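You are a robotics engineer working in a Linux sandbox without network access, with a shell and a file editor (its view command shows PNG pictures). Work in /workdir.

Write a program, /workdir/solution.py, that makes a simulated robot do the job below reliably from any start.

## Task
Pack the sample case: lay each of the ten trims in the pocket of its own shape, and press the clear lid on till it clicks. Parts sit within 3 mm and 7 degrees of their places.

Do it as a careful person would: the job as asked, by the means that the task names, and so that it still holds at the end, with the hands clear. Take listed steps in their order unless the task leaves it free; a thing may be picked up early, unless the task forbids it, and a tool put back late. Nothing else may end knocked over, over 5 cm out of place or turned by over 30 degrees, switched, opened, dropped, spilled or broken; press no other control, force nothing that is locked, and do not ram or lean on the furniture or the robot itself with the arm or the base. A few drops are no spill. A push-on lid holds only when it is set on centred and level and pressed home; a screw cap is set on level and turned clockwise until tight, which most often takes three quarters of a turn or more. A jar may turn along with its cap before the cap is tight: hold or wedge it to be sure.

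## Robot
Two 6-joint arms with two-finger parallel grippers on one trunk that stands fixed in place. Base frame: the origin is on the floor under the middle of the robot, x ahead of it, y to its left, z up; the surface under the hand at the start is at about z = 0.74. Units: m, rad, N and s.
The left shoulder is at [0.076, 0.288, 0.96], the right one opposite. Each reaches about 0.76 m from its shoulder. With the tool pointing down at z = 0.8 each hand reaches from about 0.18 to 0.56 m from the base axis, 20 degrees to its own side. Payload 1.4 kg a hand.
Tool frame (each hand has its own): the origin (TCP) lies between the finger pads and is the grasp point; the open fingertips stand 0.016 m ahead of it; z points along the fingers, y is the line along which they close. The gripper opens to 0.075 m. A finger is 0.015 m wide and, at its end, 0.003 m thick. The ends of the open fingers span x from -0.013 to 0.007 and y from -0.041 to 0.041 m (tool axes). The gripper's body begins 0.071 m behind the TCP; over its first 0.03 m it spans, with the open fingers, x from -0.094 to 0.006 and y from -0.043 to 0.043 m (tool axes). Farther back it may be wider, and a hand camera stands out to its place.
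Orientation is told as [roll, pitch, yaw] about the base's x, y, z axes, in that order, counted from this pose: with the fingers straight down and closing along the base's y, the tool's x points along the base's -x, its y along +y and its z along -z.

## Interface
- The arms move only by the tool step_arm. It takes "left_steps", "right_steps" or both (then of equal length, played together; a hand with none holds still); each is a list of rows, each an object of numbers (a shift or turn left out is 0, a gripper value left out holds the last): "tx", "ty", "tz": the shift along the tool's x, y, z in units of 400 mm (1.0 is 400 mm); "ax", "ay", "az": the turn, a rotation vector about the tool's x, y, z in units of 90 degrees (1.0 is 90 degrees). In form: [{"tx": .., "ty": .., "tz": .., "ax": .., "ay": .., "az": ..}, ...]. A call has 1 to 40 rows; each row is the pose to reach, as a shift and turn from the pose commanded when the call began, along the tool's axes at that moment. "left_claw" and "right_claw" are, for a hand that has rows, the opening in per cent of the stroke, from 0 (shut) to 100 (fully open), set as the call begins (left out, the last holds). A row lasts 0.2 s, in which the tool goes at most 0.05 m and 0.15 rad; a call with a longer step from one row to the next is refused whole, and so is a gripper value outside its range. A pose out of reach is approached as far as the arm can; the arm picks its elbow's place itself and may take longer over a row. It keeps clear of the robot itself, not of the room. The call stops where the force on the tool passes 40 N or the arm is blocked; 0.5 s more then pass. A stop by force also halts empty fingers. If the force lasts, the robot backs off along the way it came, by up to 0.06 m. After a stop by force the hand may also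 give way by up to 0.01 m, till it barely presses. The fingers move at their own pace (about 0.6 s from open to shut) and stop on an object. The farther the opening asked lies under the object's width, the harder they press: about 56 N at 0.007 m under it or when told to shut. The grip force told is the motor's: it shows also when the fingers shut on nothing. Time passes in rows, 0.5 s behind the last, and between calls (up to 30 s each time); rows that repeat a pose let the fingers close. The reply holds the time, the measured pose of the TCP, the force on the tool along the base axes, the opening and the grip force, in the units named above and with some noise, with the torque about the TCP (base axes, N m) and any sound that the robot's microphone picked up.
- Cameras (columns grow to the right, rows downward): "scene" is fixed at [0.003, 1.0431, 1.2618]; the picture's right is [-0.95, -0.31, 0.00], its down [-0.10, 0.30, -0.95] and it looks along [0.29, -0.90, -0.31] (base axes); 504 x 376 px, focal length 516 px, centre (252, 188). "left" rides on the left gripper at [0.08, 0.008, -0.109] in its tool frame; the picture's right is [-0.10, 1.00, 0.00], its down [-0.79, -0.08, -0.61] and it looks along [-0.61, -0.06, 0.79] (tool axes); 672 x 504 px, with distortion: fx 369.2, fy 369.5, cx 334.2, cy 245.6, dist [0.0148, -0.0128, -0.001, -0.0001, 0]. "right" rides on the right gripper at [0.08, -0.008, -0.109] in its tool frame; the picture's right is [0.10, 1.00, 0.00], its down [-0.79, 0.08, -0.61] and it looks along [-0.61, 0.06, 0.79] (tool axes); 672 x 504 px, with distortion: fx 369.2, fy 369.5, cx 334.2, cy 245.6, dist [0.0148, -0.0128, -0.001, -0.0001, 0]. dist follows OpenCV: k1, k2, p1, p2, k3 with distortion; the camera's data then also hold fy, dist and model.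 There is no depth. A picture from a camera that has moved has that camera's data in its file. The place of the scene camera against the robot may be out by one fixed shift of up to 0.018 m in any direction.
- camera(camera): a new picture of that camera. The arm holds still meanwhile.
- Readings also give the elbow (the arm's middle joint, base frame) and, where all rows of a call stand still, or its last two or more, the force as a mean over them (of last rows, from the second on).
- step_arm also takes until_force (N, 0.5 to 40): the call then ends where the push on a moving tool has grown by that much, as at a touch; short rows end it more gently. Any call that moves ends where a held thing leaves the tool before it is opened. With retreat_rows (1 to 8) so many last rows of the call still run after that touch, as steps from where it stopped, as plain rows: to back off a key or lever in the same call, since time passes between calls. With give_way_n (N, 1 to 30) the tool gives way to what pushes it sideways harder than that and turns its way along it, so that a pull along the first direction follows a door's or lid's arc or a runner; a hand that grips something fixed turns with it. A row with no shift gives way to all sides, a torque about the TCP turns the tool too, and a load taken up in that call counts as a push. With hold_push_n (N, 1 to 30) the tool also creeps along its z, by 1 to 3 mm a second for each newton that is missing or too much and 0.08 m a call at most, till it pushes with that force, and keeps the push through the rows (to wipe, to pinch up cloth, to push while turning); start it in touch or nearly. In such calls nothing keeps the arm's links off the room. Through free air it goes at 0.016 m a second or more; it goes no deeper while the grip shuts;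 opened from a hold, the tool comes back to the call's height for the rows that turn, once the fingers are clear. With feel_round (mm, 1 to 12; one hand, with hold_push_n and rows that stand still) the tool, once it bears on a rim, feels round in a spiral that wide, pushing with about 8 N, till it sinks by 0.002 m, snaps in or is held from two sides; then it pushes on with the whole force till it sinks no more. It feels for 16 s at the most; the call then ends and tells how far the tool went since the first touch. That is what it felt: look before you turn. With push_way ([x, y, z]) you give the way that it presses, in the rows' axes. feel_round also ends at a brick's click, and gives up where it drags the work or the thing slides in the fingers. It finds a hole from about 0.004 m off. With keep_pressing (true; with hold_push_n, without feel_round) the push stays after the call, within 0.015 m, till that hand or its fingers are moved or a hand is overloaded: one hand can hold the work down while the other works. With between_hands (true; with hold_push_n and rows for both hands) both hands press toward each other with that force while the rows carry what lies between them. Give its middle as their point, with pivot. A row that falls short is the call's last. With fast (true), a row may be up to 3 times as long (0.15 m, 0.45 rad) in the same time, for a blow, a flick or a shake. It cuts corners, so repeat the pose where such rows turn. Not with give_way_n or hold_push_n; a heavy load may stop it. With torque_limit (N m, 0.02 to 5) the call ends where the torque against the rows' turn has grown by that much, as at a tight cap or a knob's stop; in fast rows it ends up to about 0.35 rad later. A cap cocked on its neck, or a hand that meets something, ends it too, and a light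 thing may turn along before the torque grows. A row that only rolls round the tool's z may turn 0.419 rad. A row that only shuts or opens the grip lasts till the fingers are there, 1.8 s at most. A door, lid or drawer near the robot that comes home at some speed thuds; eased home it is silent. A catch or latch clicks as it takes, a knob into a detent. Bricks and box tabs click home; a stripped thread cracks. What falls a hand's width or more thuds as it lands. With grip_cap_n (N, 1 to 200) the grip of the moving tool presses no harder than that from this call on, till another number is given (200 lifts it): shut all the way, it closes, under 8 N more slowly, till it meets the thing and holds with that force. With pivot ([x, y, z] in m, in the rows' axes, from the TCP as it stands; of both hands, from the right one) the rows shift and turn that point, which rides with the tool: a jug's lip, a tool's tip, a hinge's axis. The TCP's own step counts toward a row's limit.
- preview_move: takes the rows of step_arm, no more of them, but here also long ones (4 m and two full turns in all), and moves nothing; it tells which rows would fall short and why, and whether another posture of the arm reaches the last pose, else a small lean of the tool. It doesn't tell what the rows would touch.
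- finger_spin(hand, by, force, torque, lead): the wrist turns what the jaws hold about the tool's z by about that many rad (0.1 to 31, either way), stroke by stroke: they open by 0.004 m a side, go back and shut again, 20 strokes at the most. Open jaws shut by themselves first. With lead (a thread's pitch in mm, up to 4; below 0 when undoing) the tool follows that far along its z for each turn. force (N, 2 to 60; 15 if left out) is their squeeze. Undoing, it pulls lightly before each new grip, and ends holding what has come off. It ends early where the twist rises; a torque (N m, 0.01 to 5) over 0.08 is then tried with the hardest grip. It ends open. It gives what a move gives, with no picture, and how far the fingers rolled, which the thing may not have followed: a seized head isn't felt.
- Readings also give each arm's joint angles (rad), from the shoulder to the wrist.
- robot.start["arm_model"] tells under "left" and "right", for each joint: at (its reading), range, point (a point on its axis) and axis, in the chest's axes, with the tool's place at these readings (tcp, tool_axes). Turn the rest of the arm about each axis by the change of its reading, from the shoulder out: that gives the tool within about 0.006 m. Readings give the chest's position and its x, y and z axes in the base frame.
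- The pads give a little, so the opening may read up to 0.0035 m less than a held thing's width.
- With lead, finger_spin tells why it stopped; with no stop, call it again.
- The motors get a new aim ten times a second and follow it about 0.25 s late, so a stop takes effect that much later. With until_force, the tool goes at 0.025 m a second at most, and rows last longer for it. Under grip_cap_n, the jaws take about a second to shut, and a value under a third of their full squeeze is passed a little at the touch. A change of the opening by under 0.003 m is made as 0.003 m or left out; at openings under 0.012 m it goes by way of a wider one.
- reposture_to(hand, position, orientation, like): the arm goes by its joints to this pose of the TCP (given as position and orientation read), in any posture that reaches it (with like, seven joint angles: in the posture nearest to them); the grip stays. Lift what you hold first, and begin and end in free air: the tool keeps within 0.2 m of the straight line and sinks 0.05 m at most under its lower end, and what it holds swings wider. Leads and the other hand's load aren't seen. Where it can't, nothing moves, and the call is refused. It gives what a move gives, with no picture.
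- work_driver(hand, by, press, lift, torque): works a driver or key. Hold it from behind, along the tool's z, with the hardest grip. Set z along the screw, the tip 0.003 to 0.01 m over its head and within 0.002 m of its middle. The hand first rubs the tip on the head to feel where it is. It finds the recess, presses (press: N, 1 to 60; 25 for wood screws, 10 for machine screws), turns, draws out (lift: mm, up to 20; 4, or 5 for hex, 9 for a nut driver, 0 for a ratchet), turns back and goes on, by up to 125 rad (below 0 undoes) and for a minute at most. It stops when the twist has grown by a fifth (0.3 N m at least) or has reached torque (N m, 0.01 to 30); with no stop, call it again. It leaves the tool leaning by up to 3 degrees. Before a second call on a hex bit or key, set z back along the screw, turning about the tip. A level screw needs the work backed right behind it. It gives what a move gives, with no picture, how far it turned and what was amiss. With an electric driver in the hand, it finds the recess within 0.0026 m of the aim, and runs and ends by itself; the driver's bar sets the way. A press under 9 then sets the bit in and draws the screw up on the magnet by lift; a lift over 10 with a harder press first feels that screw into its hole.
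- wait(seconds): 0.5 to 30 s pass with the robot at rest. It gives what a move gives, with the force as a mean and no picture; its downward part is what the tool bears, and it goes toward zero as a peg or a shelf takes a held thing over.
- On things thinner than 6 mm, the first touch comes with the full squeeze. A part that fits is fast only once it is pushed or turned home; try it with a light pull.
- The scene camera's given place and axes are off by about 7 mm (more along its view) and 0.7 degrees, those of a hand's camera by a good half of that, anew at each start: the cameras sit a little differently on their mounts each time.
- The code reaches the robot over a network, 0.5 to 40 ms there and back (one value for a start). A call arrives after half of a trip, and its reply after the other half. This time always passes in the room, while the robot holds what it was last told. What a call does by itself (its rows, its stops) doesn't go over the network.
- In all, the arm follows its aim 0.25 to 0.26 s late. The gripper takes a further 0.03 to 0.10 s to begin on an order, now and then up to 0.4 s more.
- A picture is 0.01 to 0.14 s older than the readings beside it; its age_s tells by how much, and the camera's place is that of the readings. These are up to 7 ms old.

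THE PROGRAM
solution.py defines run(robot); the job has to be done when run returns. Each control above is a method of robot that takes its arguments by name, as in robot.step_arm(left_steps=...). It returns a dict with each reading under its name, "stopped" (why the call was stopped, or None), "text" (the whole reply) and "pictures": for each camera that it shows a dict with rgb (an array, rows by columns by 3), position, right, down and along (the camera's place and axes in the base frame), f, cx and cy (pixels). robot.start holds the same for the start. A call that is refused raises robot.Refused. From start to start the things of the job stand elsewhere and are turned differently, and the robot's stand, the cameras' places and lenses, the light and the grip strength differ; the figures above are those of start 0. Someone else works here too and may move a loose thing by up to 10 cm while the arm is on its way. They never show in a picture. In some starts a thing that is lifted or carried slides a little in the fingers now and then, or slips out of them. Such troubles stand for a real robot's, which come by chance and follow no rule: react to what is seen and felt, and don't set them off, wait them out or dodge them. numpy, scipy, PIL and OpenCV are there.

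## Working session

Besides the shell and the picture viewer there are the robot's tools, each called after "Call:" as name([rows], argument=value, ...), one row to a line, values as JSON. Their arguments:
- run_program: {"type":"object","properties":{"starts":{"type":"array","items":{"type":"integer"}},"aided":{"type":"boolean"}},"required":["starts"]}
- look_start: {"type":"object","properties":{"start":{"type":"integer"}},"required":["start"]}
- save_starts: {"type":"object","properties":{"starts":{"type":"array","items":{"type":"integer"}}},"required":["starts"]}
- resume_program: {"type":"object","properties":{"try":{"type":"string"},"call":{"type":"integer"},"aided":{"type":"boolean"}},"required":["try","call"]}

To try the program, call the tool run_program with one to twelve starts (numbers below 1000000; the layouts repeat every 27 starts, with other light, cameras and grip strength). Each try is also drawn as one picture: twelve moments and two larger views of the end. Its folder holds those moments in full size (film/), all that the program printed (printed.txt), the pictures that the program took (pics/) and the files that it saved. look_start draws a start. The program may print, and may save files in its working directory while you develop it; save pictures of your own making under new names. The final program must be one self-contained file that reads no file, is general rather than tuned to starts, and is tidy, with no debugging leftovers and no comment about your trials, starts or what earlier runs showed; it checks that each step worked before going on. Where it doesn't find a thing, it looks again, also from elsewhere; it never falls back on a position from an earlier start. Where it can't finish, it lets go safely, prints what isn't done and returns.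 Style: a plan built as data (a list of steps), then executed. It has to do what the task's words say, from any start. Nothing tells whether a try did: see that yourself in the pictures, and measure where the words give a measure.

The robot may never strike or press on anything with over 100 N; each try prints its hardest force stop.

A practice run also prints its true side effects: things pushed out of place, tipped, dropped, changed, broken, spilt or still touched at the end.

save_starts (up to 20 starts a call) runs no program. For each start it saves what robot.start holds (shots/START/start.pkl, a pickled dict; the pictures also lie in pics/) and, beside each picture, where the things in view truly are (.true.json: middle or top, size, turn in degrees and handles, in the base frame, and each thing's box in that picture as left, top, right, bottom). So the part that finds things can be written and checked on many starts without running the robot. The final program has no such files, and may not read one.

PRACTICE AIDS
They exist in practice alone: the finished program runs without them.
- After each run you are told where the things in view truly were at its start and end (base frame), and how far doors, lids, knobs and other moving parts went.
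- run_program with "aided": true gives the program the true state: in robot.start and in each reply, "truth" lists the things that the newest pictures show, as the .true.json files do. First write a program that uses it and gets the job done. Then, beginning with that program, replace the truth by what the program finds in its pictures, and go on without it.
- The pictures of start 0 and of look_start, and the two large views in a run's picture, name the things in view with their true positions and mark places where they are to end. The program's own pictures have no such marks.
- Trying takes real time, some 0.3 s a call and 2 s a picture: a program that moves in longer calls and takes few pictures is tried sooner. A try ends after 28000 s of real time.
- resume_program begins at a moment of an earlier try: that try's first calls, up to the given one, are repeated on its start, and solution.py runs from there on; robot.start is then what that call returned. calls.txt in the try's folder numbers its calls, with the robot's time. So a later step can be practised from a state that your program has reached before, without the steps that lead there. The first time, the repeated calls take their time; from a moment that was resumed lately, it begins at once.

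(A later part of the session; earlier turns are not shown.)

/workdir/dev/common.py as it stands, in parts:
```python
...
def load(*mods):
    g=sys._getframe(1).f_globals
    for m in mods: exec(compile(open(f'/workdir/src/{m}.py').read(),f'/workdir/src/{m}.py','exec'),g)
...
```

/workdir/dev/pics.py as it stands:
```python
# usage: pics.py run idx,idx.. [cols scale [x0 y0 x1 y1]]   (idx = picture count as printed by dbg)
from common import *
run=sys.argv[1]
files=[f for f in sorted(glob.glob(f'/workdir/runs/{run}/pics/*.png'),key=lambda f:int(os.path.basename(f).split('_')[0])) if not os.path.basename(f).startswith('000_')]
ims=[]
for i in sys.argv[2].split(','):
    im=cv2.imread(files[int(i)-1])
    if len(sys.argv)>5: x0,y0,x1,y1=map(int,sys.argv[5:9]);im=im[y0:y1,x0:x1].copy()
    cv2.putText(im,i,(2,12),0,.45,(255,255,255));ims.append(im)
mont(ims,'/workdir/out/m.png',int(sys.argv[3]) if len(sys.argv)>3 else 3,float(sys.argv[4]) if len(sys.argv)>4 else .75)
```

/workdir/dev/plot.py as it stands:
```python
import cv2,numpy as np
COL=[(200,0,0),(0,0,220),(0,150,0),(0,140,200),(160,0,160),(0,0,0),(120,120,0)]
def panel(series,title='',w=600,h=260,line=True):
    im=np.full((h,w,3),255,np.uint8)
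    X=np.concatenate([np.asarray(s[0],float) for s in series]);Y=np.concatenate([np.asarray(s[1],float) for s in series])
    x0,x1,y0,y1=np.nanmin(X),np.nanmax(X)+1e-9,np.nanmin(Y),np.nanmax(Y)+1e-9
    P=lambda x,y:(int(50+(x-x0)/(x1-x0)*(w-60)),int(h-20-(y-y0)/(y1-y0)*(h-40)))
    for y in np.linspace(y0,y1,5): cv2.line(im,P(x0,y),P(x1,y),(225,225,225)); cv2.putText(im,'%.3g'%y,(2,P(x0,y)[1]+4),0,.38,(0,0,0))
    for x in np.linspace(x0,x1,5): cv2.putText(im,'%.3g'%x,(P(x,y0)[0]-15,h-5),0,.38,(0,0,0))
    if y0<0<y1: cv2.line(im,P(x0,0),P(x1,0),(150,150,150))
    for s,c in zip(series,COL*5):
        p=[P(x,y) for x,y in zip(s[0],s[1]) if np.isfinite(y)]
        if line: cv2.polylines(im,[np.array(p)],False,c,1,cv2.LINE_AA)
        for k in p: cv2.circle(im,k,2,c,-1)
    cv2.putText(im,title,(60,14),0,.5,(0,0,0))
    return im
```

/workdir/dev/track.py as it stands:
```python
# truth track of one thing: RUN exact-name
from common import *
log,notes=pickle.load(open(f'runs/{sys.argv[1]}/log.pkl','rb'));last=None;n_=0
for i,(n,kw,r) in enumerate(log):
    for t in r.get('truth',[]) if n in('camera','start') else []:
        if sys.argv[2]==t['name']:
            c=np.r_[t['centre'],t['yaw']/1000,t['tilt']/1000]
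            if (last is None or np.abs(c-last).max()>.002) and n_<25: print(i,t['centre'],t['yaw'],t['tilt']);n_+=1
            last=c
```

```bash
cd /workdir && cat src/arm.py src/bench.py
```

```text
# ---------------------------------------------------------------------- arms

# How far friction leaves each joint behind its command, and its link behind its motor.
BAND = np.array([0.0085, 0.024, 0.020, 0.019, 0.014, 0.016])
PLAY = np.array([0.0035, 0.0017, 0.0, 0.001, 0.002, 0.0015])
STIFFNESS = np.array([80.0, 80.0, 80.0, 10.0, 10.0, 10.0])
# An arm's errors: six joint offsets, the sag of three joints per N m, and its base's shift and tilt.
ERROR_MEAN = np.r_[np.zeros(6), 0.0008, 0.0009, 0.0087, np.zeros(4), -0.013]
ERROR_SIGMA = np.r_[0.01, 0.012, 0.012, 0.06, 0.04, 0.06, 0.0004, 0.0006, 0.002, 0.02, 0.01, 0.004, 0.007, 0.007]
ROW_SHIFT, ROW_TURN, MOST_ROWS, CALL_TURN, JOINT_MARGIN = 0.035, 0.12, 40, 2.4, 0.05


class Setback(Exception):
    """Something did not go as planned; the step looks again and goes on from there."""


def loads(side, q):
    """Torque of the arm's own weight about each joint."""
    tool, points, axes = chain(side, q)
    centres = np.array([*(points[1:4] + points[2:5]) / 2, points[4], apply(tool, (-0.04, 0, -0.1))])
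    masses = np.triu(np.ones((6, 5)), -1) * (1.2, 1.0, 0.45, 0.4, 0.8)
    arms = masses @ centres - masses.sum(1, keepdims=True) * points
    return 9.81 * (arms[:, 0] * axes[:, 1] - arms[:, 1] * axes[:, 0])


def jacobian(side, q):
    tool, points, axes = chain(side, q)
    return np.c_[np.cross(axes, tool[:3, 3] - points), axes].T


@dataclass
class Posture:
    """What the motors tell of an arm."""
    side: str
    joints: np.ndarray
    lag: np.ndarray
    tool: np.ndarray


def joint_error(side, q, errors):
    J = jacobian(side, q)
    drift = J.T @ np.linalg.solve(J @ J.T + 1e-4 * np.eye(6), np.r_[errors[9:12], 0, 0, 0])
    return errors[:6] + np.r_[0, errors[6:9], 0, 0] * loads(side, q) + drift


def base_error(side, errors):
    base = shift(BASE_X, BASE_Y * SIDE[side], SHOULDER_Z)
    return base @ twist(np.r_[0, 0, 0, errors[12:], 0]) @ inv(base)


def true_tool(posture, errors):
    side, q = posture.side, posture.joints
    links = q + joint_error(side, q, errors) - PLAY * np.tanh(posture.lag / 0.005)
    return base_error(side, errors) @ forward(side, links) @ inv(forward(side, q)) @ posture.tool


def error_slopes(posture, tool):
    """How the tool's true shift and turn change with each of the arm's errors."""
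    side, q = posture.side, posture.joints
    J = jacobian(side, q)
    lever = tool[:3, 3] - (BASE_X, BASE_Y * SIDE[side], SHOULDER_Z)
    tilts = np.c_[np.cross(np.eye(3)[:2], lever), np.eye(3)[:2]].T
    return np.c_[J, (J * loads(side, q))[:, 1:4], np.eye(6)[:, :3], tilts]


class Arm:
    def __init__(self, robot, side):
        self.robot, self.side = robot, side
        self.reply = robot.start
        self.aim = read_pose(robot.start, side)
        self.aimed_joints = self.joints
        self.mount = inv(self.aim) @ camera_pose(robot.start["pictures"][side])
        self.eye = self.mount
        self.errors = ERROR_MEAN.copy()
        self.white = None
        self.lags = np.array([-BAND, BAND])     # as learned, for a joint going down and going up
        self.synced = self.clicked = False

    @property
    def joints(self):
        q = joints_from_reading(self.side, self.reply[self.side + "_joint angles"])
        miss = self.reply[self.side + "_position"] - forward(self.side, q)[:3, 3]
        J = jacobian(self.side, q)[:3]
        return q + J.T @ np.linalg.solve(J @ J.T + 0.01 * np.eye(3), miss)

    @property
    def width(self):
        return self.reply[self.side + "_width"]

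    @property
    def holding(self):
        return self.width > 0.004 and self.reply[self.side + "_grasp_force"] > 10

    @property
    def posture(self):
        q = self.joints
        return Posture(self.side, q, self.aimed_joints - q, forward(self.side, q))

    @property
    def tool(self):
        return true_tool(self.posture, self.errors)

    def tool_at(self, q):
        return base_error(self.side, self.errors) @ forward(self.side, q + joint_error(self.side, q, self.errors))

    def links(self, tool):
        """The true joint angles for a true pose, or None; a quick test of reach."""
        links = inverse(self.side, inv(base_error(self.side, self.errors)) @ tool, JOINT_MARGIN)
        return links if links is not None and links[2] + FORE_ANGLE > LEAST_BEND else None

    def solve(self, tool, margin=JOINT_MARGIN):
        """The joint readings that put the tool at a true pose, or None."""
        links = inverse(self.side, inv(base_error(self.side, self.errors)) @ tool, margin / 2)
        if links is None:
            return None
        q = links - self.errors[:6]
        for _ in range(40):
            miss = links - q - joint_error(self.side, q, self.errors)
            q = q + miss * min(1.0, 0.3 + 0.5 * abs(q[2] + FORE_ANGLE))
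            if np.abs(miss).max() < 2e-4:
                within = np.all(q > JOINT_LOW + margin) and np.all(q < JOINT_HIGH - margin)
                return q if within and q[2] + FORE_ANGLE > LEAST_BEND else None
        return None

    def play(self, path, opening=None, **options):
        """Commands the joint postures of a path, one a row, with more rows where a step is too long."""
        postures, q = [], self.aimed_joints
        for goal in path:
            reach = np.linalg.norm(jacobian(self.side, (q + goal) / 2).reshape(2, 3, 6) @ (goal - q), axis=1)
            rows = max(1, math.ceil(max(reach[0] / ROW_SHIFT, reach[1] / ROW_TURN, np.abs(goal - q).max() / 0.2)))
            postures += [q + (goal - q) * (i + 1) / rows for i in range(rows)]
            q = goal
        if opening is not None:
            options[self.side + "_claw"] = float(np.clip(100 * opening / FULL_OPEN, 0, 100))
        while postures:
            turns = [np.linalg.norm(untwist(inv(self.aim) @ forward(self.side, q))[3:]) for q in postures[:MOST_ROWS]]
            rows = next((i for i, turn in enumerate(turns) if turn > CALL_TURN), MOST_ROWS)
            self.send(postures[:rows], options)
            postures = postures[rows:]

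    def send(self, postures, options):
        units = np.repeat((0.4, math.pi / 2), 3)
        steps = [untwist(inv(self.aim) @ forward(self.side, q)) / units for q in postures]
        rows = [dict(zip(("tx", "ty", "tz", "ax", "ay", "az"), step.tolist())) for step in steps]
        if "fall short" in self.robot.preview_move(**{self.side + "_steps": rows})["text"]:
            raise Setback("the way is out of reach")
        self.reply = self.robot.step_arm(**{self.side + "_steps": rows}, **options)
        self.clicked |= any(sound in str(self.reply.get("heard")) for sound in ("snap", "click"))
        if self.reply.get("heard"): dbg('HEARD', self.reply["heard"])
        self.aimed_joints, self.aim = postures[-1], forward(self.side, postures[-1])
        if self.reply["stopped"] or "out of reach" in self.reply["text"]:
            self.aimed_joints, self.aim, self.synced = self.joints, read_pose(self.reply, self.side), False
            raise Setback(self.reply["stopped"] or "the arm fell short")

    def sync(self):
        """Rows count from the commanded pose, which is unknown at the start and after a stop; this sets it anew."""
        side, reply, joints = self.side, self.reply, self.joints
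        with contextlib.suppress(self.robot.Refused):
            self.reply = self.robot.reposture_to(hand=side, position=list(reply[side + "_position"]),
                                                 orientation=list(reply[side + "_orientation"]),
                                                 like=list(reply[side + "_joint angles"]))
            self.aimed_joints, self.aim, self.synced = joints, read_pose(reply, side), not self.reply["stopped"]
        dbg('  sync', self.synced, np.round(self.posture.lag * 1e3))

    def look(self):
        picture = self.robot.camera(camera=self.side)["pictures"][self.side]
        view = View(picture)
        view.posture, view.width = self.posture, self.width
        view.posture.tool = camera_pose(picture) @ inv(self.mount)
        return self.place_view(view)

    def place_view(self, view):
        """Gives a picture the camera's pose, colour balance and blind area as they are known by now."""
        view.camera, view.white = true_tool(view.posture, self.errors) @ self.eye, self.white
        view.clear[:] = 1
        hide_hand(view, self.eye, view.width)
        return view

# ------------------------------------------------------------------ the bench


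def disc(radius):
    return cv2.getStructuringElement(cv2.MORPH_ELLIPSE, (2 * radius + 1,) * 2)


class Bench:
    """Where the case and the parts are, and how high everything else stands on the table."""
    CELL = 0.002
    POINTS = grid((0.45, 0, TABLE), (0.5, 0.7), CELL)
    LEVELS = (0.0, 0.006, 0.01, 0.015, 0.02, 0.027, 0.035, 0.045, 0.06, 0.08, 0.1, 0.13, 0.16, 0.2, 0.3)
    BOARD, NEAR = 0.015, POINTS[..., 0] < 0.7       # the thickest board, and where things on one can be told
    TAPE = np.array([0.05, 0.0, -0.2])
    # Wood varies most in brightness, less in how deep its colour is, and least in hue.
    GRAIN = np.array([(1, 0, 0), (0, 0.55, 0.83), (0, -0.83, 0.55)]) / (0.8, 0.2, 0.05)

    def __init__(self):
        self.case = None
        self.loose = {}         # part: its place
        self.packed = {}        # part: its place in the case's frame
        self.corners = []       # points known to be on the table
        self.relief = np.where(self.POINTS[..., 0] < 0.24, 0.06, 0.3).astype(np.float32)
        self.upright = self.relief      # the same, if nothing widens toward its top

    @classmethod
    def cells(cls, P):
        return (P[..., :2] - cls.POINTS[0, 0, :2]) / cls.CELL

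    def places(self):
        return {**self.loose, **{part: self.case @ seat for part, seat in self.packed.items()}}

    def blocks(self, without=()):
        """The corners of each known block in the base frame, but for the gripped blocks of some parts."""
        things = [(CASE.blocks, self.case)]
        things += [(part.blocks[:-1] if part in without else part.blocks, place) for part, place in self.places().items()]
        return [apply(place, block_corners(block)) for blocks, place in things for block in blocks]

    def covered(self, eye):
        """The cells that known things hide from a point of view."""
        mask = np.zeros(self.relief.shape, np.uint8)
        for corners in self.blocks():
            shadow = cv2.convexHull(np.round(self.cells(toward(eye, corners, TABLE))).astype(np.int32))
            cv2.fillConvexPoly(mask, shadow, 1)
        return cv2.dilate(mask, disc(3))

    def free_cells(self, view, wood):
        """The cells to which a picture shows a free way: bare table, tape, and known things."""
        tint, shown = rectified(view, self.POINTS, view.tint)
        away, to_tape = cv2.blur(tint, (3, 3)) - view.white - wood, view.exposed(self.TAPE) - wood
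        mix = np.clip(away @ to_tape / (to_tape @ to_tape), 0, 1)[..., None]
        pale = (np.linalg.norm((away - mix * to_tape) * (0.2, 1, 1), axis=2) < 0.11) & (mix[..., 0] > 0.3)
        unlike, known = away @ self.GRAIN, self.covered(view.camera[:3, 3])
        bare = (np.linalg.norm(unlike, axis=2) < 1).astype(np.uint8)
        tape = pale & cv2.morphologyEx(bare | known, cv2.MORPH_CLOSE, disc(9))
        free = cv2.morphologyEx(bare | known | tape, cv2.MORPH_CLOSE, disc(1))
        # Through a clear thing the wood only looks a little greyer.
        veiled = (unlike[..., 1] < -0.45) & (cv2.dilate(known | tape, disc(1)) == 0)
        things = (1 - free) * shown
        for _ in range(12):
            things |= cv2.dilate(things, disc(1)) & veiled
        free = cv2.erode((1 - things) * shown, disc(1))
        regions = cv2.connectedComponents(free)[1]
        return free & np.isin(regions, regions[known > 0])

    def carve(self, views):
        """Lowers the relief to what no free ray passes through."""
        middle = np.all(np.abs(self.POINTS[..., :2] - self.case[:2, 3] - (0.12, 0)) < 0.22, 2)
        wood = median_tint(views, self.POINTS[middle & (self.covered(10 * UP) == 0)][::9], white=True)
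        solid = np.ones((len(self.LEVELS), *self.relief.shape), np.uint8)
        for view in views:
            eye, free = view.camera[:3, 3], self.free_cells(view, wood)
            for layer, level in zip(solid, self.LEVELS):
                scale = 1 - level / (eye[2] - TABLE)
                if scale > 0.1:
                    shrink = np.c_[np.eye(2) * scale, self.cells(eye) * (1 - scale)]
                    layer &= 1 - cv2.warpAffine(free, shrink, free.shape[::-1], flags=cv2.INTER_NEAREST)
        self.relief, self.upright = (np.minimum(self.relief, self.tops(solid, flare)) for flare in (0.4, 0.0))

    def tops(self, solid, flare):
        """How high the solid cells reach if they stand on the table, or on a board that looks like the table,
        and if low things widen by so much as they rise."""
        standing, tops = solid[0], np.zeros_like(self.relief)
        for layer, (low, high) in zip(solid, itertools.pairwise(self.LEVELS)):
            standing = layer & (standing | (low == self.BOARD) & self.NEAR)
            tops[standing > 0] = high
            standing = cv2.dilate(standing, disc(round(flare * (high - low) / self.CELL) * (high < 0.09)))
        return cv2.morphologyEx(tops, cv2.MORPH_OPEN, disc(1))

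    def narrowed(self):
        """A copy that leaves the hands more room."""
        bench = copy.copy(self)
        bench.relief = self.upright
        return bench

    def without(self, *parts):
        bench = copy.copy(self)
        bench.loose = {part: place for part, place in self.loose.items() if part not in parts}
        return bench

    def on_case(self, P, margin=0.0):
        return bool(np.all(np.abs(apply(inv(self.case), P)[..., :2]) < CASE_BASE.max(0) / 1000 + margin, -1).any())

    def on_table(self, P):
        hull = cv2.convexHull(np.vstack(self.corners)[:, :2].astype(np.float32))
        return cv2.pointPolygonTest(hull, (float(P[0]), float(P[1])), True) > 0.01


class Terrain:
    """Heights for planning, with a narrow and a wide margin round everything."""

    def __init__(self, bench, without=()):
        known = np.zeros_like(bench.relief)
        for corners in sorted(bench.blocks(without), key=lambda corners: corners[:, 2].max()):
            outline = cv2.convexHull(np.round(bench.cells(corners) * 16).astype(np.int32))
            cv2.fillConvexPoly(known, outline, float(corners[:, 2].max() - TABLE), shift=4)
        every = np.maximum(known, bench.relief)
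        self.layers = np.dstack([cv2.dilate(known, disc(1)), cv2.dilate(bench.relief, disc(1)),
                                 cv2.dilate(every, disc(4)), cv2.dilate(every, disc(10))])
        self.foreign = cv2.dilate((bench.relief > 0.011).astype(np.uint8), disc(16))

    def index(self, P):
        return tuple(np.clip(np.round(Bench.cells(P)[:, ::-1]).astype(int), 0, np.subtract(self.foreign.shape, 1)).T)

    def heights(self, P):
        """Over the table at these points: known things, unknown things, and all with 8 and 20 mm of margin."""
        return self.layers[self.index(P)]

    def is_free(self, P, layer):
        """Whether points on the table are clear in a layer, and well away from what does not belong to the job."""
        return self.depths(P)[layer] < 0.002 and not self.foreign[self.index(P)].any()

    def depths(self, P):
        """How deep the points reach into each of the four layers."""
        return (self.heights(P) + TABLE - P[:, 2:]).max(0)
```

```bash
cd /workdir && export PYTHONPATH=$PYTHONPATH:dev && cat dev/common.py | head -80; cat dev/rec.py; sed -n 596,604p runs/039_start150/calls.txt | cut -c1-250; ls runs/039_start150
```

```text
import time
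import sys,pickle,json,glob,os
sys.path+=['/workdir/dev','/workdir/src']
from geom import *
from mont import mont
from plot import panel
np.set_printoptions(precision=3,suppress=True,linewidth=200)
def shots(run):
    L=pickle.load(open(f'/workdir/runs/{run}/log.pkl','rb'));out=[]
    for name,kw,r,meta in L:
        if name=='camera' and kw['camera']!='scene':
            h=kw['camera'];out.append((h,r['pictures'][h],r,meta))
    return out
def Kof(p): return np.array([[p['f'],0,p['cx']],[0,p['fy'],p['cy']],[0,0,1]])
def proj(p,Pc):
    x=Pc[...,0]/Pc[...,2];y=Pc[...,1]/Pc[...,2];k1,k2,p1,p2,k3=p['dist'];r=x*x+y*y;g=1+r*(k1+r*(k2+r*k3))
    return np.stack([p['f']*(x*g+2*p1*x*y+p2*(r+2*x*x))+p['cx'],p['fy']*(y*g+p1*(r+2*y*y)+2*p2*x*y)+p['cy']],-1)
def ortho(p,Tco,z,xr,yr,res,img=None):
    X,Y=np.meshgrid(np.arange(xr[0]+res/2,xr[1],res),np.arange(yr[1]-res/2,yr[0],-res))
    Pc=apply(Tco,np.stack([X,Y,X*0+z],-1));ok=(Pc[...,2]>.02)&(np.hypot(Pc[...,0],Pc[...,1])<1.3*Pc[...,2])
    uv=proj(p,Pc).astype(np.float32);uv[~ok]=-99
    return cv2.remap(p['rgb'] if img is None else img,uv[...,0],uv[...,1],cv2.INTER_CUBIC),uv
def load(*mods):
    g=sys._getframe(1).f_globals
    for m in mods: exec(compile(open(f'/workdir/src/{m}.py').read(),f'/workdir/src/{m}.py','exec'),g)
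def readlog(run):
    log,notes=pickle.load(open(f'/workdir/runs/{run}/log.pkl','rb'))
    files=[f for f in sorted(glob.glob(f'/workdir/runs/{run}/pics/*.png'),key=lambda f:int(os.path.basename(f).split('_')[0])) if not os.path.basename(f).startswith('000_')]
    cams=[r for n,kw,r in log if n=='camera']
    for r,f in zip(cams,files[len(files)-len(cams):]):
        for p in r['pictures'].values(): p['rgb']=cv2.imread(f)[...,::-1].copy();p['file']=f
    return log,notes
class Done(BaseException): pass
class Replay:
    replay=True
    class Refused(Exception): pass
    def __init__(s,run,stop=None): s.log,s.notes=readlog(run);s.start=s.log[0][2];s.i=0;s.stop=stop or len(s.log)-1
    def __getattr__(s,name):
        def call(**kw):
            s.i+=1
            if s.i>s.stop: raise Done()
            assert s.log[s.i][0]==name,(s.i,name,s.log[s.i][0])
            return s.log[s.i][2]
        return call
def truth(log,upto=None):
    T={}
    for n,kw,r in log[:upto]:
        for t in r.get('truth',[]):T[t['name']]=t
    return T
def tpose(t,z=None): return flat(t['centre'][0],t['centre'][1],t['foot_top_z'][0] if z is None else z,np.radians(t['yaw']))
def loadsurv(n,g):
    V,T,A,case,arms=pickle.load(open(f'/workdir/out/surv_{n}.pkl','rb'));out=[]
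    for d in V:
        v=g['View'].__new__(g['View']);v.__dict__.update(d);v.rgb=v.rgb.astype(np.float32);v.grey=v.rgb.mean(2);v.posture=g['Posture'](**v.posture);out.append(v)
        v.tint=np.log(cv2.GaussianBlur(v.rgb,(0,0),.7)+4)@g['TINT_AXES']
    P=g['grid']((0,0,0),(.12,.06),.002).reshape(-1,3);P=P[g['CASE'].bright.depth(P)>2]
    for h in SIDE:
        vs=[v for v in out if v.posture.side==h];w=g['median_tint'](vs,apply(case,P))
        for v in vs:v.white=w
    return out,T,A,case,arms


# ---- development only
import pickle, sys, traceback
class Recorder:
    def __init__(s, robot):
        s._r = robot; s.Refused = robot.Refused; s.start = robot.start
        if 'left' not in s.start['pictures'] or 'right' not in s.start['pictures']:
            s.start = dict(robot.wait(seconds=2.0)); pics = [robot.camera(camera=h) for h in ('left', 'right')]
            s.start['pictures'] = {h: p['pictures'][h] for h, p in zip(('left', 'right'), pics)}; s.start['truth'] = sum((p.get('truth', []) for p in pics), [])
        s.log = [('start', {}, s.start)]
    def __getattr__(s, name):
        def call(**kw):
            r = getattr(s._r, name)(**kw)
            keep = dict(r)
            if name == 'camera':
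                keep['pictures'] = {k: {a: b for a, b in p.items() if a != 'rgb'} for k, p in r['pictures'].items()}
            if 'time' in r: NOW[0] = r['time']
            s.log.append((name, kw, keep)); NOW[1] += 1; NOW[2] += name == 'camera'
            return r
        return call
NOW = [0, 0, 0]
NOTES = []
LINES = []
def dbg(*a):
    def f(x):
        if isinstance(x, np.ndarray): return '[' + ' '.join('%g' % v for v in np.round(x, 4).ravel() + 0.0) + ']'
        if isinstance(x, (float, np.floating)): return '%g' % round(float(x), 4)
        if isinstance(x, (list, tuple)): return ' '.join(map(f, x))
        return str(x)
    LINES.append('%.0fs c%d p%d ' % tuple(NOW) + f(a))
def keep(kind, **k): NOTES.append((kind, NOW[1], NOW[2], copy.deepcopy(k)))
_run = run
def run(robot):
    rec = Recorder(robot)
    try: _run(rec)
    except Exception: traceback.print_exc()
    finally:
        if type(robot).__name__ != 'Replay':
            pickle.dump((rec.log, NOTES), open('log.pkl', 'wb')); open('dbg.txt', 'w').write('\n'.join(LINES) + '\n')
596 842.6 s step_arm
597 842.6 s preview_move
598 847.2 s step_arm
599 847.2 s preview_move
600 849.6 s step_arm
601 849.7 s preview_move
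602 851.4 s step_arm
603 852.2 s reposture_to
604 852.2 s preview_move
calls.txt
dbg.txt
film
film.png
log.pkl
pics
printed.txt
solution.py
```

```bash
cd /workdir && export PYTHONPATH=$PYTHONPATH:dev && cat > /tmp/a.py <<'E'
import pickle,numpy as np
np.set_printoptions(precision=3,suppress=True,linewidth=200)
log,notes=pickle.load(open('runs/039_start150/log.pkl','rb'))
for i in (594,596,598,600,602):
    n,kw,r=log[i]
    print(i,n,r.get('time'))
    if n=='step_arm':
        for k in ('left_position','left_orientation','left_contact_force','left_torque','left_width','left_joint angles'): print('   ',k,np.array(r[k]))
        if i==600:
            for row in kw['left_steps']: print(np.array([row[k] for k in ('tx','ty','tz')])*400,np.array([row[k] for k in ('ax','ay','az')])*90)
            print(r['text'][:600])
E
python /tmp/a.py; python dev/track.py 039_start150 "bell cord end" 2>&1 | tail -12; python dev/pics.py 039_start150 118,119,120 3 0.7
```

```text
594 camera None
596 step_arm 842.6
    left_position [0.649 0.381 0.794]
    left_orientation [ 0.583 -0.023 -0.95 ]
    left_contact_force [ 1.1 -0.1  0.8]
    left_torque [-0.02  0.06 -0.03]
    left_width 0.0
    left_joint angles [ 0.01   1.147  0.     0.946  0.55   1.887 -1.012]
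598 step_arm 847.2
    left_position [0.647 0.379 0.77 ]
    left_orientation [ 0.578 -0.019 -0.95 ]
    left_contact_force [-1.4 -0.5  2. ]
    left_torque [ 0.    0.03 -0.07]
    left_width 0.0
    left_joint angles [ 0.014  1.185  0.     0.963  0.501  1.887 -1.011]
600 step_arm 849.6
    left_position [0.634 0.377 0.761]
    left_orientation [ 0.564  0.004 -0.957]
    left_contact_force [-0.8  0.8  0.3]
    left_torque [ 0.07 -0.06 -0.01]
    left_width 0.0
    left_joint angles [ 0.019  1.154  0.     1.061  0.456  1.895 -1.018]
[ -9.454   2.155 -10.898] [ 0.866 -1.654  1.233]
[-7.714 -5.277 -7.338] [ 2.108 -1.433  1.469]
[ -5.907 -12.735  -3.916] [ 3.352 -1.207  1.695]
[ -5.907 -12.735  -3.916] [ 3.352 -1.207  1.695]
[ -5.907 -12.735  -3.916] [ 3.352 -1.207  1.695]
[ -2.306 -15.233  -8.993] [ 3.99  -0.613  1.686]
[ -0.086 -18.47  -11.202] [ 3.983 -0.617  1.685]
[  2.127 -21.698 -13.403] [ 3.976 -0.62   1.685]
[  4.334 -24.918 -15.597] [ 3.969 -0.624  1.684]
[  4.334 -24.918 -15.597] [ 3.969 -0.624  1.684]
[ -3.169  -8.739 -19.865] [ 1.026 -2.121  1.019]
[ -5.131  -0.275 -23.922] [-0.404 -2.37   0.74 ]
[ -7.002   8.151 -28.159] [-1.832 -2.611  0.447]
time: 849.6
left_position: [0.6338, 0.3773, 0.7615]
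left_orientation: [0.564, 0.004, -0.957]
left_contact_force: [-0.8, 0.8, 0.3]
left_torque: [0.07, -0.06, -0.01]
left_width: 0.0
left_grasp_force: 0.1
left_joint angles: [0.019, 1.154, 0.0, 1.061, 0.456, 1.895, -1.018]
left_elbow: [0.3209, 0.2948, 1.0669]
right_position: [0.2574, -0.5022, 1.0665]
right_orientation: [0.0, -0.394, -0.792]
right_contact_force: [0.3, 1.1, -0.2]
right_torque: [0.01, 0.03, 0.01]
right_width: 0.0435
right_grasp_force: 0.0
right_joint angles: [-0.799, -0.105, 0.0, 1.581, 1.271, 1.569, -0.005]
right_elbow: [0.055, -0.2
602 step_arm 851.4
    left_position [0.629 0.378 0.824]
    left_orientation [ 0.537  0.017 -0.958]
    left_contact_force [-0.8  0.7 -1. ]
    left_torque [ 0.   -0.04  0.01]
    left_width 0.0
    left_joint angles [ 0.017  1.049  0.     0.995  0.656  1.89  -1.018]
478 [0.696, 0.384, 0.747] -80.0 0
500 [0.681, 0.383, 0.747] -77.0 0
519 [0.667, 0.382, 0.747] -75.0 0
540 [0.657, 0.382, 0.747] -75.0 0
559 [0.645, 0.382, 0.747] -73.0 0
586 [0.635, 0.382, 0.747] -73.0 0
608 [0.581, 0.402, 0.747] -81.0 0
625 [0.517, 0.351, 0.79] -94.0 3
634 [0.524, 0.345, 0.747] -96.0 0
651 [0.354, 0.029, 0.807] -96.0 3
654 [0.358, 0.027, 0.778] -95.0 1
657 [0.357, 0.028, 0.763] -95.0 1
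```

View /workdir/out/m.png

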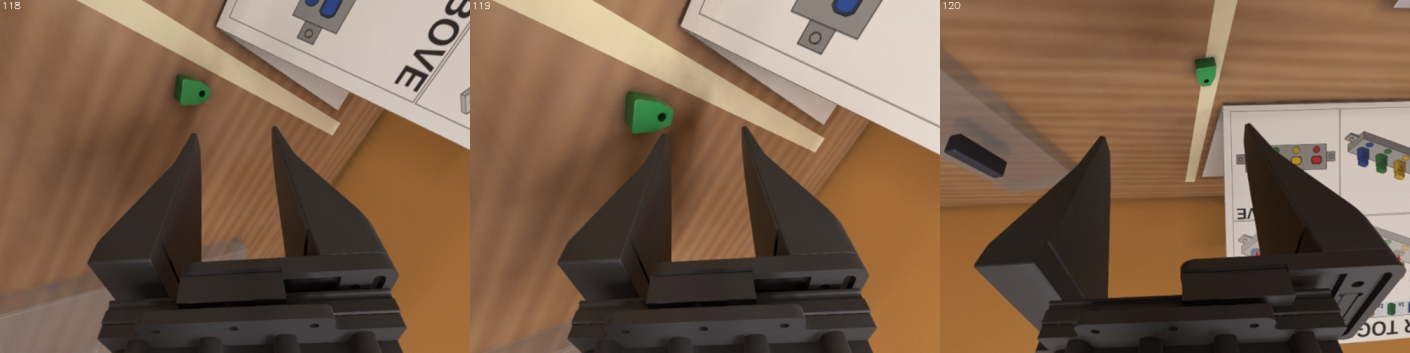

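```bash
cd /workdir && cat runs/039_start150/printed.txt | cut -c1-200 | tail; grep -c "passed its limit" runs/03[3-9]_start*/dbg.txt | grep -v ":0"; grep -h -B0 "passed its limit" runs/03[5-9]_start*/dbg.txt | grep SETBACK | cut -c1-90
```

```text
lay the strap buckle in its pocket: the strap buckle was not gripped
lay the bell cord end in its pocket: the lid is not where it was
lay the bell cord end in its pocket: stopped in row 10 (left hand): the force on the tool passed its limit at 40 N (the readings are from after the stop); the commanded pose is now the measured one
the case is packed and closed
runs/037_start119/dbg.txt:2
runs/039_start150/dbg.txt:2
934s c633 p124 SETBACK stopped in row 11 (left hand): the force on the tool passed its lim
850s c600 p119 SETBACK stopped in row 10 (left hand): the force on the tool passed its lim
```

```bash
cd /workdir && cat src/find.py src/view.py
```

```text
# ------------------------------------------------------------------- finding


def rectified(view, points, image):
    """The picture's values at some points, and which of them it shows."""
    P = apply(inv(view.camera), points)
    uv = view.project(P)
    shown = (sample(view.clear, uv, cv2.INTER_NEAREST) > 0) & (np.hypot(P[..., 0], P[..., 1]) < 1.3 * P[..., 2])
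    return sample(image, uv), shown


def local_contrast(image, shown, fine, coarse):
    shown = shown.astype(np.float32)

    def mean(size):
        return cv2.GaussianBlur(image * shown, (0, 0), size) / (cv2.GaussianBlur(shown, (0, 0), size) + 1e-3)

    return (mean(fine) - mean(coarse)) * shown


def fit_fingers(views, mount, width):
    """The camera's true place on the hand, from the fingers' outline in a set of pictures."""
    view = copy.copy(views[0])
    view.pixels = np.round(sum(other.rgb for other in views) / len(views)).astype(np.uint8).tobytes()
    view.clear, view.camera = np.ones_like(view.clear), mount
    edges = finger_edges(width)
    fit = fit_edges([view], np.eye(4), lambda _: edges, (24, 12, 6, 3, 2, 1.5), (0.005,) * 3 + (0.008,) * 3,
                    signed=True, faint=2.0)
    return inv(fit.place) @ mount, fit


def masked(view, things, block=-1):
    """A copy of a view that is blind where one block of these parts, each with its place, stands."""
    view = copy.copy(view)
    view.clear = view.clear.copy()
    for part, place in things:
        view.fill_hull(view.clear, apply(inv(view.camera) @ place, block_corners(part.blocks[block])), 0, 2)
    return view


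def reaches(view, place, span):
    """How far to look for edges, in pixels and round by round, for a thing that may be off by a span."""
    first = float(np.clip(span * view.focal[0] / max((inv(view.camera) @ place)[2, 3], 0.05), 4, 16))
    return first, 0.5 * first, 2, 1.5


def fit_case(view, place, packed, sigma=(0.03,) * 3 + (0.08,) * 3):
    """Fits the case from a rough place, leaving out what the packed trims hide."""
    fit = Fit(place)
    for rounds in np.split(np.array(reaches(view, place, 0.007)), 2):
        shown = masked(view, [(part, fit.place @ seat) for part, seat in packed.items()])
        fit = fit_edges([shown], fit.place, CASE.edges, rounds, sigma, place, signed=True, faint=4.0)
    return fit


def search_case(view, centre, half, packed, cell=0.003):
    """Best fit of the case among the places where its pattern of pockets matches the picture."""
    image = np.log(cv2.GaussianBlur(view.grey, (0, 0), 1) + 10)
    tile = grid((0, 0, 0), (0.145, 0.145), cell)
    matches = []
    for rise in (-0.02, 0.0, 0.02):
        points = grid((*centre, TABLE + INSERT_TOP + rise), np.add(half, 0.145), cell)
        contrast = np.clip(local_contrast(*rectified(view, points, image), 0.7, 3), -0.25, 0.25)
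        for yaw in np.radians(np.arange(0, 360, 6)):
            local = tile @ rz(yaw)
            within = (np.abs(local[..., 0]) < 0.13) & (np.abs(local[..., 1]) < 0.067)
            pattern = local_contrast(CASE.brightness(local).astype(np.float32), within, 0.8, 3)
            _, score, _, (u, v) = cv2.minMaxLoc(cv2.matchTemplate(contrast, pattern, cv2.TM_CCORR))
            matches.append((score, flat(*points[v + len(tile) // 2, u + len(tile) // 2], yaw)))
    matches.sort(key=lambda match: -match[0])
    places = [place for _, place in matches[:3]]
    places.append(places[0] @ pose(rz(math.pi)))
    return max((fit_case(view, place, packed) for place in places), key=lambda fit: fit.count)


def median_tint(views, points, white=False):
    samples = []
    for view in views:
        tint, shown = rectified(view, points, view.tint)
        samples.append(tint[shown] - (view.white if white else 0))
    return np.median(np.vstack(samples), 0)


def insert_tint(views, case):
    """The insert's tint in some pictures. Where it is overexposed, the grey prints in the pockets tell it."""
    points = grid((0, 0, 0), (0.12, 0.06), 0.002).reshape(-1, 3)
    white = median_tint(views, apply(case, points[CASE.bright.depth(points) > 2]))
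    if np.max(white @ np.linalg.inv(TINT_AXES)) < BRIGHTEST - 0.03:
        return white
    prints = points[(CASE.pockets.depth(points) > 3) & (CASE.spots.depth(points) < -1.5)] - UP * PRINT_DEPTH
    return median_tint(views, apply(case, prints)) - np.array(PRINT_TINT, np.float32)


def likeness(view, tint, part):
    """From 0 to 1: how well tints in a picture agree with a part's, lit or shaded."""
    own = np.array(part.shape.tint)
    return np.maximum(*(tint_match(tint - view.white, colour.astype(np.float32)) for colour in (own, view.exposed(own))))


def tint_match(tint, colour):
    away = tint - colour
    hue = colour[1:] - (-0.04, 0.08)
    strength = float(np.linalg.norm(hue))
    hue /= strength
    along, across = away[..., 1:] @ hue, away[..., 1:] @ (-hue[1], hue[0])
    light = np.maximum(away[..., 0] - 0.25, 0) + np.maximum(-away[..., 0] - 0.35 - 0.6 * strength, 0)
    return np.exp(-0.5 * ((along / (0.08 + 0.3 * strength)) ** 2 + (across / (0.07 + 0.12 * strength)) ** 2
                          + (light / 0.2) ** 2)).astype(np.float32)


def colour_spots(view, part, count):
    """Points level with the part's top where a patch of its colour and size shows."""
    points = grid((0.48, 0, TABLE + part.height), (0.39, 0.57), 0.003)
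    tint, shown = rectified(view, points, view.tint)
    size = np.abs(part.shape.outline).max(0).mean() / 3
    score = local_contrast(likeness(view, tint, part), shown, 0.6 * size, 1.5 * size)
    peaks = np.argwhere((score == cv2.dilate(score, np.ones((9, 9)))) & (score > 0.04))
    return [points[tuple(peak)].copy() for peak in sorted(peaks, key=lambda peak: -score[tuple(peak)])[:count]]


def match_outline(view, part, centre, count):
    """The likeliest places of a part whose top is near a point, by its silhouette."""
    half = round(np.linalg.norm(part.shape.outline, axis=1).max()) + 12
    points = grid(centre, (half + 16) / 1000, 0.001)
    tint, shown = rectified(view, points, view.tint)
    image = (likeness(view, tint, part) - 0.35) * shown
    _, foot, top = part.blocks[-1]
    sight = view.camera[:3, 3] - centre
    wall = np.clip(np.round(1000 * (top - foot) * sight[:2] / (sight[2] + top - foot)), -40, 40).astype(int)
    sweep = cv2.line(np.zeros((81, 81), np.uint8), (40, 40), (40 - wall).tolist(), 1)
    tile, matches = grid((0, 0, 0), half / 1000, 0.001), []
    for yaw in np.radians(np.arange(0, 360 / len(part.shape.turns), 7.5)):
        face = (part.stencil.depth(tile @ rz(yaw)) > 0).astype(np.uint8)
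        body = cv2.dilate(face, sweep)
        pattern = np.where(body, 0.5 + 0.5 * face, -1.0 * cv2.dilate(body, np.ones((7, 7))))
        _, score, _, (u, v) = cv2.minMaxLoc(cv2.matchTemplate(image.astype(np.float32), pattern.astype(np.float32),
                                                              cv2.TM_CCORR))
        matches.append((score, flat(*points[v + half, u + half] - (0, 0, top), yaw)))
    peaks = [match for i, match in enumerate(matches)
             if match[0] >= max(matches[i - 1][0], matches[(i + 1) % len(matches)][0])]
    return [place for _, place in sorted(peaks, key=lambda match: -match[0])[:count]]


def fit_part(views, part, place, sigma, span=0.004, feet=True, turn=0.0):
    """Fits a part from a rough place to one or more pictures."""
    edges_at = functools.partial(part.edges, feet=feet)
    fit = fit_edges(views, place, edges_at, reaches(views[0], place, span), sigma, turn=turn)
    tint, shown = rectified(views[0], apply(fit.place, part.face), views[0].tint)
    colour = np.mean(likeness(views[0], tint[shown], part)) if shown.any() else 0.0
    fit.score = fit.share * min(1.0, colour / 0.6)
    return fit


def fit_turned(views, part, place, sigma, **options):
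    """Like fit_part, but it also tries the turns in which the part looks nearly the same."""
    fit = fit_part(views, part, place, sigma, **options)
    others = [fit_part(views, part, fit.place @ flat(*part.centre, math.radians(turn)) @ shift(*-part.centre), sigma, **options)
              for turn in part.shape.alike if fit.share > 0.5]
    return max([fit] + others, key=lambda other: other.closeness + 0.02 * (other is fit))


def in_view(view, part, place):
    """The share of a part's top that a picture would show."""
    return rectified(view, apply(place, part.face), view.clear)[1].mean()


def search_part(view, part, top, sigma):
    """The best fit of a part whose top is near a point."""
    fit = max((fit_part([view], part, place, sigma) for place in match_outline(view, part, top, 3)),
              key=lambda fit: fit.score)
    return fit_turned([view], part, fit.place, sigma) if part.shape.alike else fit

# ------------------------------------------------------------------ pictures

TINT_AXES = np.array([[1 / 3, 1, 0], [1 / 3, -1, -1], [1 / 3, 0, 1]], np.float32)
BRIGHTEST = math.log(255 + 4)


@functools.lru_cache(4)
def layers(pixels, shape):
    """A picture's colours, brightness and tint. They take much memory, so only the last few are kept."""
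    rgb = np.frombuffer(pixels, np.uint8).reshape(*shape, 3).astype(np.float32)
    return rgb, rgb.mean(2), np.log(cv2.GaussianBlur(rgb, (0, 0), 0.7) + 4) @ TINT_AXES


class View:
    """One picture of a hand camera. Poses named `seen` are in the camera's frame."""
    rgb, grey, tint = (property(lambda self, i=i: layers(self.pixels, self.clear.shape)[i]) for i in range(3))

    def __init__(self, picture):
        rgb = np.asarray(picture["rgb"], np.uint8)
        self.pixels = rgb.tobytes()
        self.focal = np.array([picture["f"], picture.get("fy", picture["f"])])
        self.centre = np.array([picture["cx"], picture["cy"]])
        self.dist = np.array(picture.get("dist", np.zeros(5)), float)
        self.clear = np.ones(rgb.shape[:2], np.uint8)

    def exposed(self, tint):
        """How a tint, given against the insert's, shows in full light, where it may be overexposed."""
        return np.minimum((self.white + tint) @ np.linalg.inv(TINT_AXES), BRIGHTEST) @ TINT_AXES - self.white

    def project(self, P):
        xy = np.clip(P[..., :2] / np.maximum(P[..., 2:], 1e-3), -1.6, 1.6)
        x, y = xy[..., 0], xy[..., 1]
        k1, k2, p1, p2, k3 = self.dist
        r = x * x + y * y
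        gain = 1 + r * (k1 + r * (k2 + r * k3))
        bent = np.stack([x * gain + 2 * p1 * x * y + p2 * (r + 2 * x * x),
                         y * gain + p1 * (r + 2 * y * y) + 2 * p2 * x * y], -1)
        return np.where(P[..., 2:] > 0.01, bent * self.focal + self.centre, -1000.0)

    def rays(self, uv):
        K = np.array([[self.focal[0], 0, self.centre[0]], [0, self.focal[1], self.centre[1]], [0, 0, 1]])
        xy = cv2.undistortPoints(np.asarray(uv, float).reshape(-1, 1, 2), K, self.dist)[:, 0]
        return np.c_[xy, np.ones(len(xy))]

    def onto(self, uv, seen, height=0.0):
        """Where the rays of these pixels meet the plane z = height of a frame."""
        eye = inv(seen)
        d = self.rays(uv) @ eye[:3, :3].T
        return eye[:3, 3] + d * ((height - eye[2, 3]) / np.minimum(d[:, 2], -1e-3))[:, None]

    def fill(self, mask, P, value, grow=0):
        """Paints a polygon, given in the camera's frame, into a mask."""
        if np.all(P[:, 2] > 0.011):
            polygon = [np.round(self.project(P) * 16).astype(np.int32)]
            cv2.fillPoly(mask, polygon, value, shift=4)
            if grow:
                cv2.polylines(mask, polygon, True, value, 2 * grow, shift=4)

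    def fill_hull(self, mask, P, value, grow=0):
        P = P[P[:, 2] > 0.011]
        if len(P) > 2:
            order = cv2.convexHull(self.project(P).astype(np.float32), returnPoints=False)[:, 0]
            self.fill(mask, P[order], value, grow)


def sample(image, uv, how=cv2.INTER_LINEAR):
    uv = np.asarray(uv, np.float32)
    shape = uv.shape[:-1]
    count = int(np.prod(shape))
    if count == 0:
        return np.zeros(shape + image.shape[2:], image.dtype)
    padded = np.zeros((-(-count // 1024) * 1024, 2), np.float32)
    padded[:count] = uv.reshape(-1, 2)
    out = cv2.remap(image, padded.reshape(-1, 1024, 2), None, how)
    return out.reshape((-1,) + image.shape[2:])[:count].reshape(shape + image.shape[2:])


def spaced(line, step, closed=True):
    """Evenly spaced points along a polyline, and its direction at each."""
    line = np.asarray(line, float)
    if closed:
        line = np.r_[line, line[:1]]
    run = np.r_[0, np.cumsum(np.linalg.norm(np.diff(line, axis=0), axis=1))]
    n = max(2, int(run[-1] / step))
    at = (np.arange(n) + 0.5) * run[-1] / n

    def along(s):
        return np.stack([np.interp(s, run, column) for column in line.T], 1)

    way = along(at + step / 4) - along(at - step / 4)
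    return along(at), way / np.linalg.norm(way, axis=1, keepdims=True)


def level_edges(outline, z, step, flip=False):
    """Edge samples (point, direction) of an outline in mm at height z. Seen from
    above, the side to the right of the direction is the outside unless flipped."""
    points, way = spaced(outline[::-1] if flip else outline, step)
    return np.c_[points / 1000, np.full(len(points), z), way, np.zeros(len(points))]


def edge_frames(view, seen, edges):
    """Pixel and unit normal (to the right of the direction) of each sample, and
    how far it moves along that normal for a shift and turn of the model."""
    P = apply(seen, edges[:, :3])
    uv = view.project(P)
    way = view.project(P + 1e-4 * edges[:, 3:6] @ seen[:3, :3].T) - uv
    way /= np.linalg.norm(way, axis=1, keepdims=True) + 1e-12
    normal = np.c_[-way[:, 1], way[:, 0]]
    scaled = normal * view.focal / P[:, 2:]
    pull = np.c_[scaled, -(scaled * P[:, :2]).sum(1) / P[:, 2]] @ seen[:3, :3]
    return uv, normal, np.c_[pull, np.cross(edges[:, :3], pull)]


def find_edges(view, uv, normal, reach, signed):
    """Offsets along the normal to the three strongest edges, their strengths, and whether they
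    could be looked for. A signed edge must grow brighter along the normal."""
    steps = np.arange(-reach - 1, reach + 1.01, 0.5)
    line = uv[:, None] + steps[:, None] * normal[:, None]
    aside = np.c_[normal[:, 1], -normal[:, 0]][:, None] * 0.7
    profile = sum(sample(view.grey if signed else view.rgb, line + k * aside, cv2.INTER_CUBIC) for k in (-1, 0, 1)) / 3
    clear = sample(view.clear, line, cv2.INTER_NEAREST) > 0
    slope = profile[:, 2:] - profile[:, :-2]
    if not signed:
        slope = np.sqrt((slope ** 2).mean(2))
    left, mid, right = slope[:, :-2], slope[:, 1:-1], slope[:, 2:]
    strength = np.where((mid >= left) & (mid > right) & clear[:, :-4] & clear[:, 4:], mid, 0)
    offset = steps[2:-2] + 0.25 * np.clip((left - right) / np.minimum(left - 2 * mid + right, -1e-6), -1, 1)
    best = np.argsort(-strength, 1)[:, :3]
    visible = clear[:, np.abs(steps) < 2.1].all(1)
    return np.take_along_axis(offset, best, 1), np.take_along_axis(strength, best, 1) * visible[:, None], visible


@dataclass
class Fit:
    place: np.ndarray
    share: float = 0.0      # of the visible samples, those that lie on an edge
    count: int = 0          # samples that lie on an edge
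    cover: float = 0.0      # of all samples, those that are visible
    closeness: float = 0.0  # like the share, but less for each sample that is a little off
    score: float = 0.0      # for parts: edges and colour in one number, up to 1


EDGE_NOISE, EDGE_SWELL = 1.8, 0.3       # pixels: of one sample, and by which blur moves all edges outward
TRIALS = np.r_[np.zeros((1, 7)), np.random.default_rng(0).normal(size=(39, 7))]


def fit_edges(views, place, edges_at, reaches, sigma, prior=None, signed=False, faint=3.0, turn=0.0):
    """Moves a model onto the edges of one or more pictures, trying many first steps while the reach is long.
    `sigma` holds it to the prior pose, along and about the model's own axes turned by `turn`."""
    prior = place if prior is None else prior
    axes = np.eye(7)
    axes[:6, :6] = np.kron(np.eye(2), rz(turn))
    hold = axes @ np.diag(1 / np.square((*sigma, EDGE_SWELL))) @ axes.T
    fit = Fit(place)
    for reach in reaches:
        sights = []
        for view in views:
            seen = inv(view.camera) @ place
            uv, normal, slopes = edge_frames(view, seen, edges_at(seen))
            sights.append((np.c_[slopes, np.ones(len(uv))], *find_edges(view, uv, normal, reach, signed)))
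        J, offset, strength, visible = map(np.concatenate, zip(*sights))
        found = strength[:, 0] > faint
        if found.sum() < 8:
            return Fit(place, cover=visible.mean())
        J, offset, strength = J[found], offset[found], strength[found]
        trust = (strength > faint) * np.minimum(1, strength / (3 * faint))
        away, rows = np.r_[untwist(inv(prior) @ place), 0], np.arange(len(J))
        products = (J[:, :, None] * J[:, None]).reshape(-1, 49)
        spread = np.linalg.cholesky(np.linalg.inv(hold + J.T @ J / len(J) / (0.25 * reach) ** 2))
        steps = TRIALS[:None if reach > 2 else 1] @ spread.T
        fine = max(0.5, 0.1 * reach)
        for scale in np.geomspace(max(0.25 * reach, 0.8), fine, 5):
            merit = trust * np.exp(-0.5 * ((offset - (steps @ J.T)[..., None]) / scale) ** 2)
            weight, target = merit.max(2) / EDGE_NOISE ** 2, offset[rows, merit.argmax(2)]
            information = (weight @ products).reshape(-1, 7, 7) + hold
            steps = np.linalg.solve(information, ((weight * target) @ J - hold @ away)[..., None])[..., 0]
        worth = weight.sum(1) * fine ** 2 - 0.5 * np.sum((steps + away) @ hold * (steps + away), 1)
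        step = steps[worth.argmax()]
        place = place @ twist(step)
        miss = np.where(trust > 0, np.abs(offset - (J @ step)[:, None]), np.inf).min(1)
        count = int(np.sum(miss < 0.6))
        fit = Fit(place, count / visible.sum(), count, visible.mean(), np.sum(1 / (1 + (miss / 0.4) ** 2)) / visible.sum())
    return fit
```

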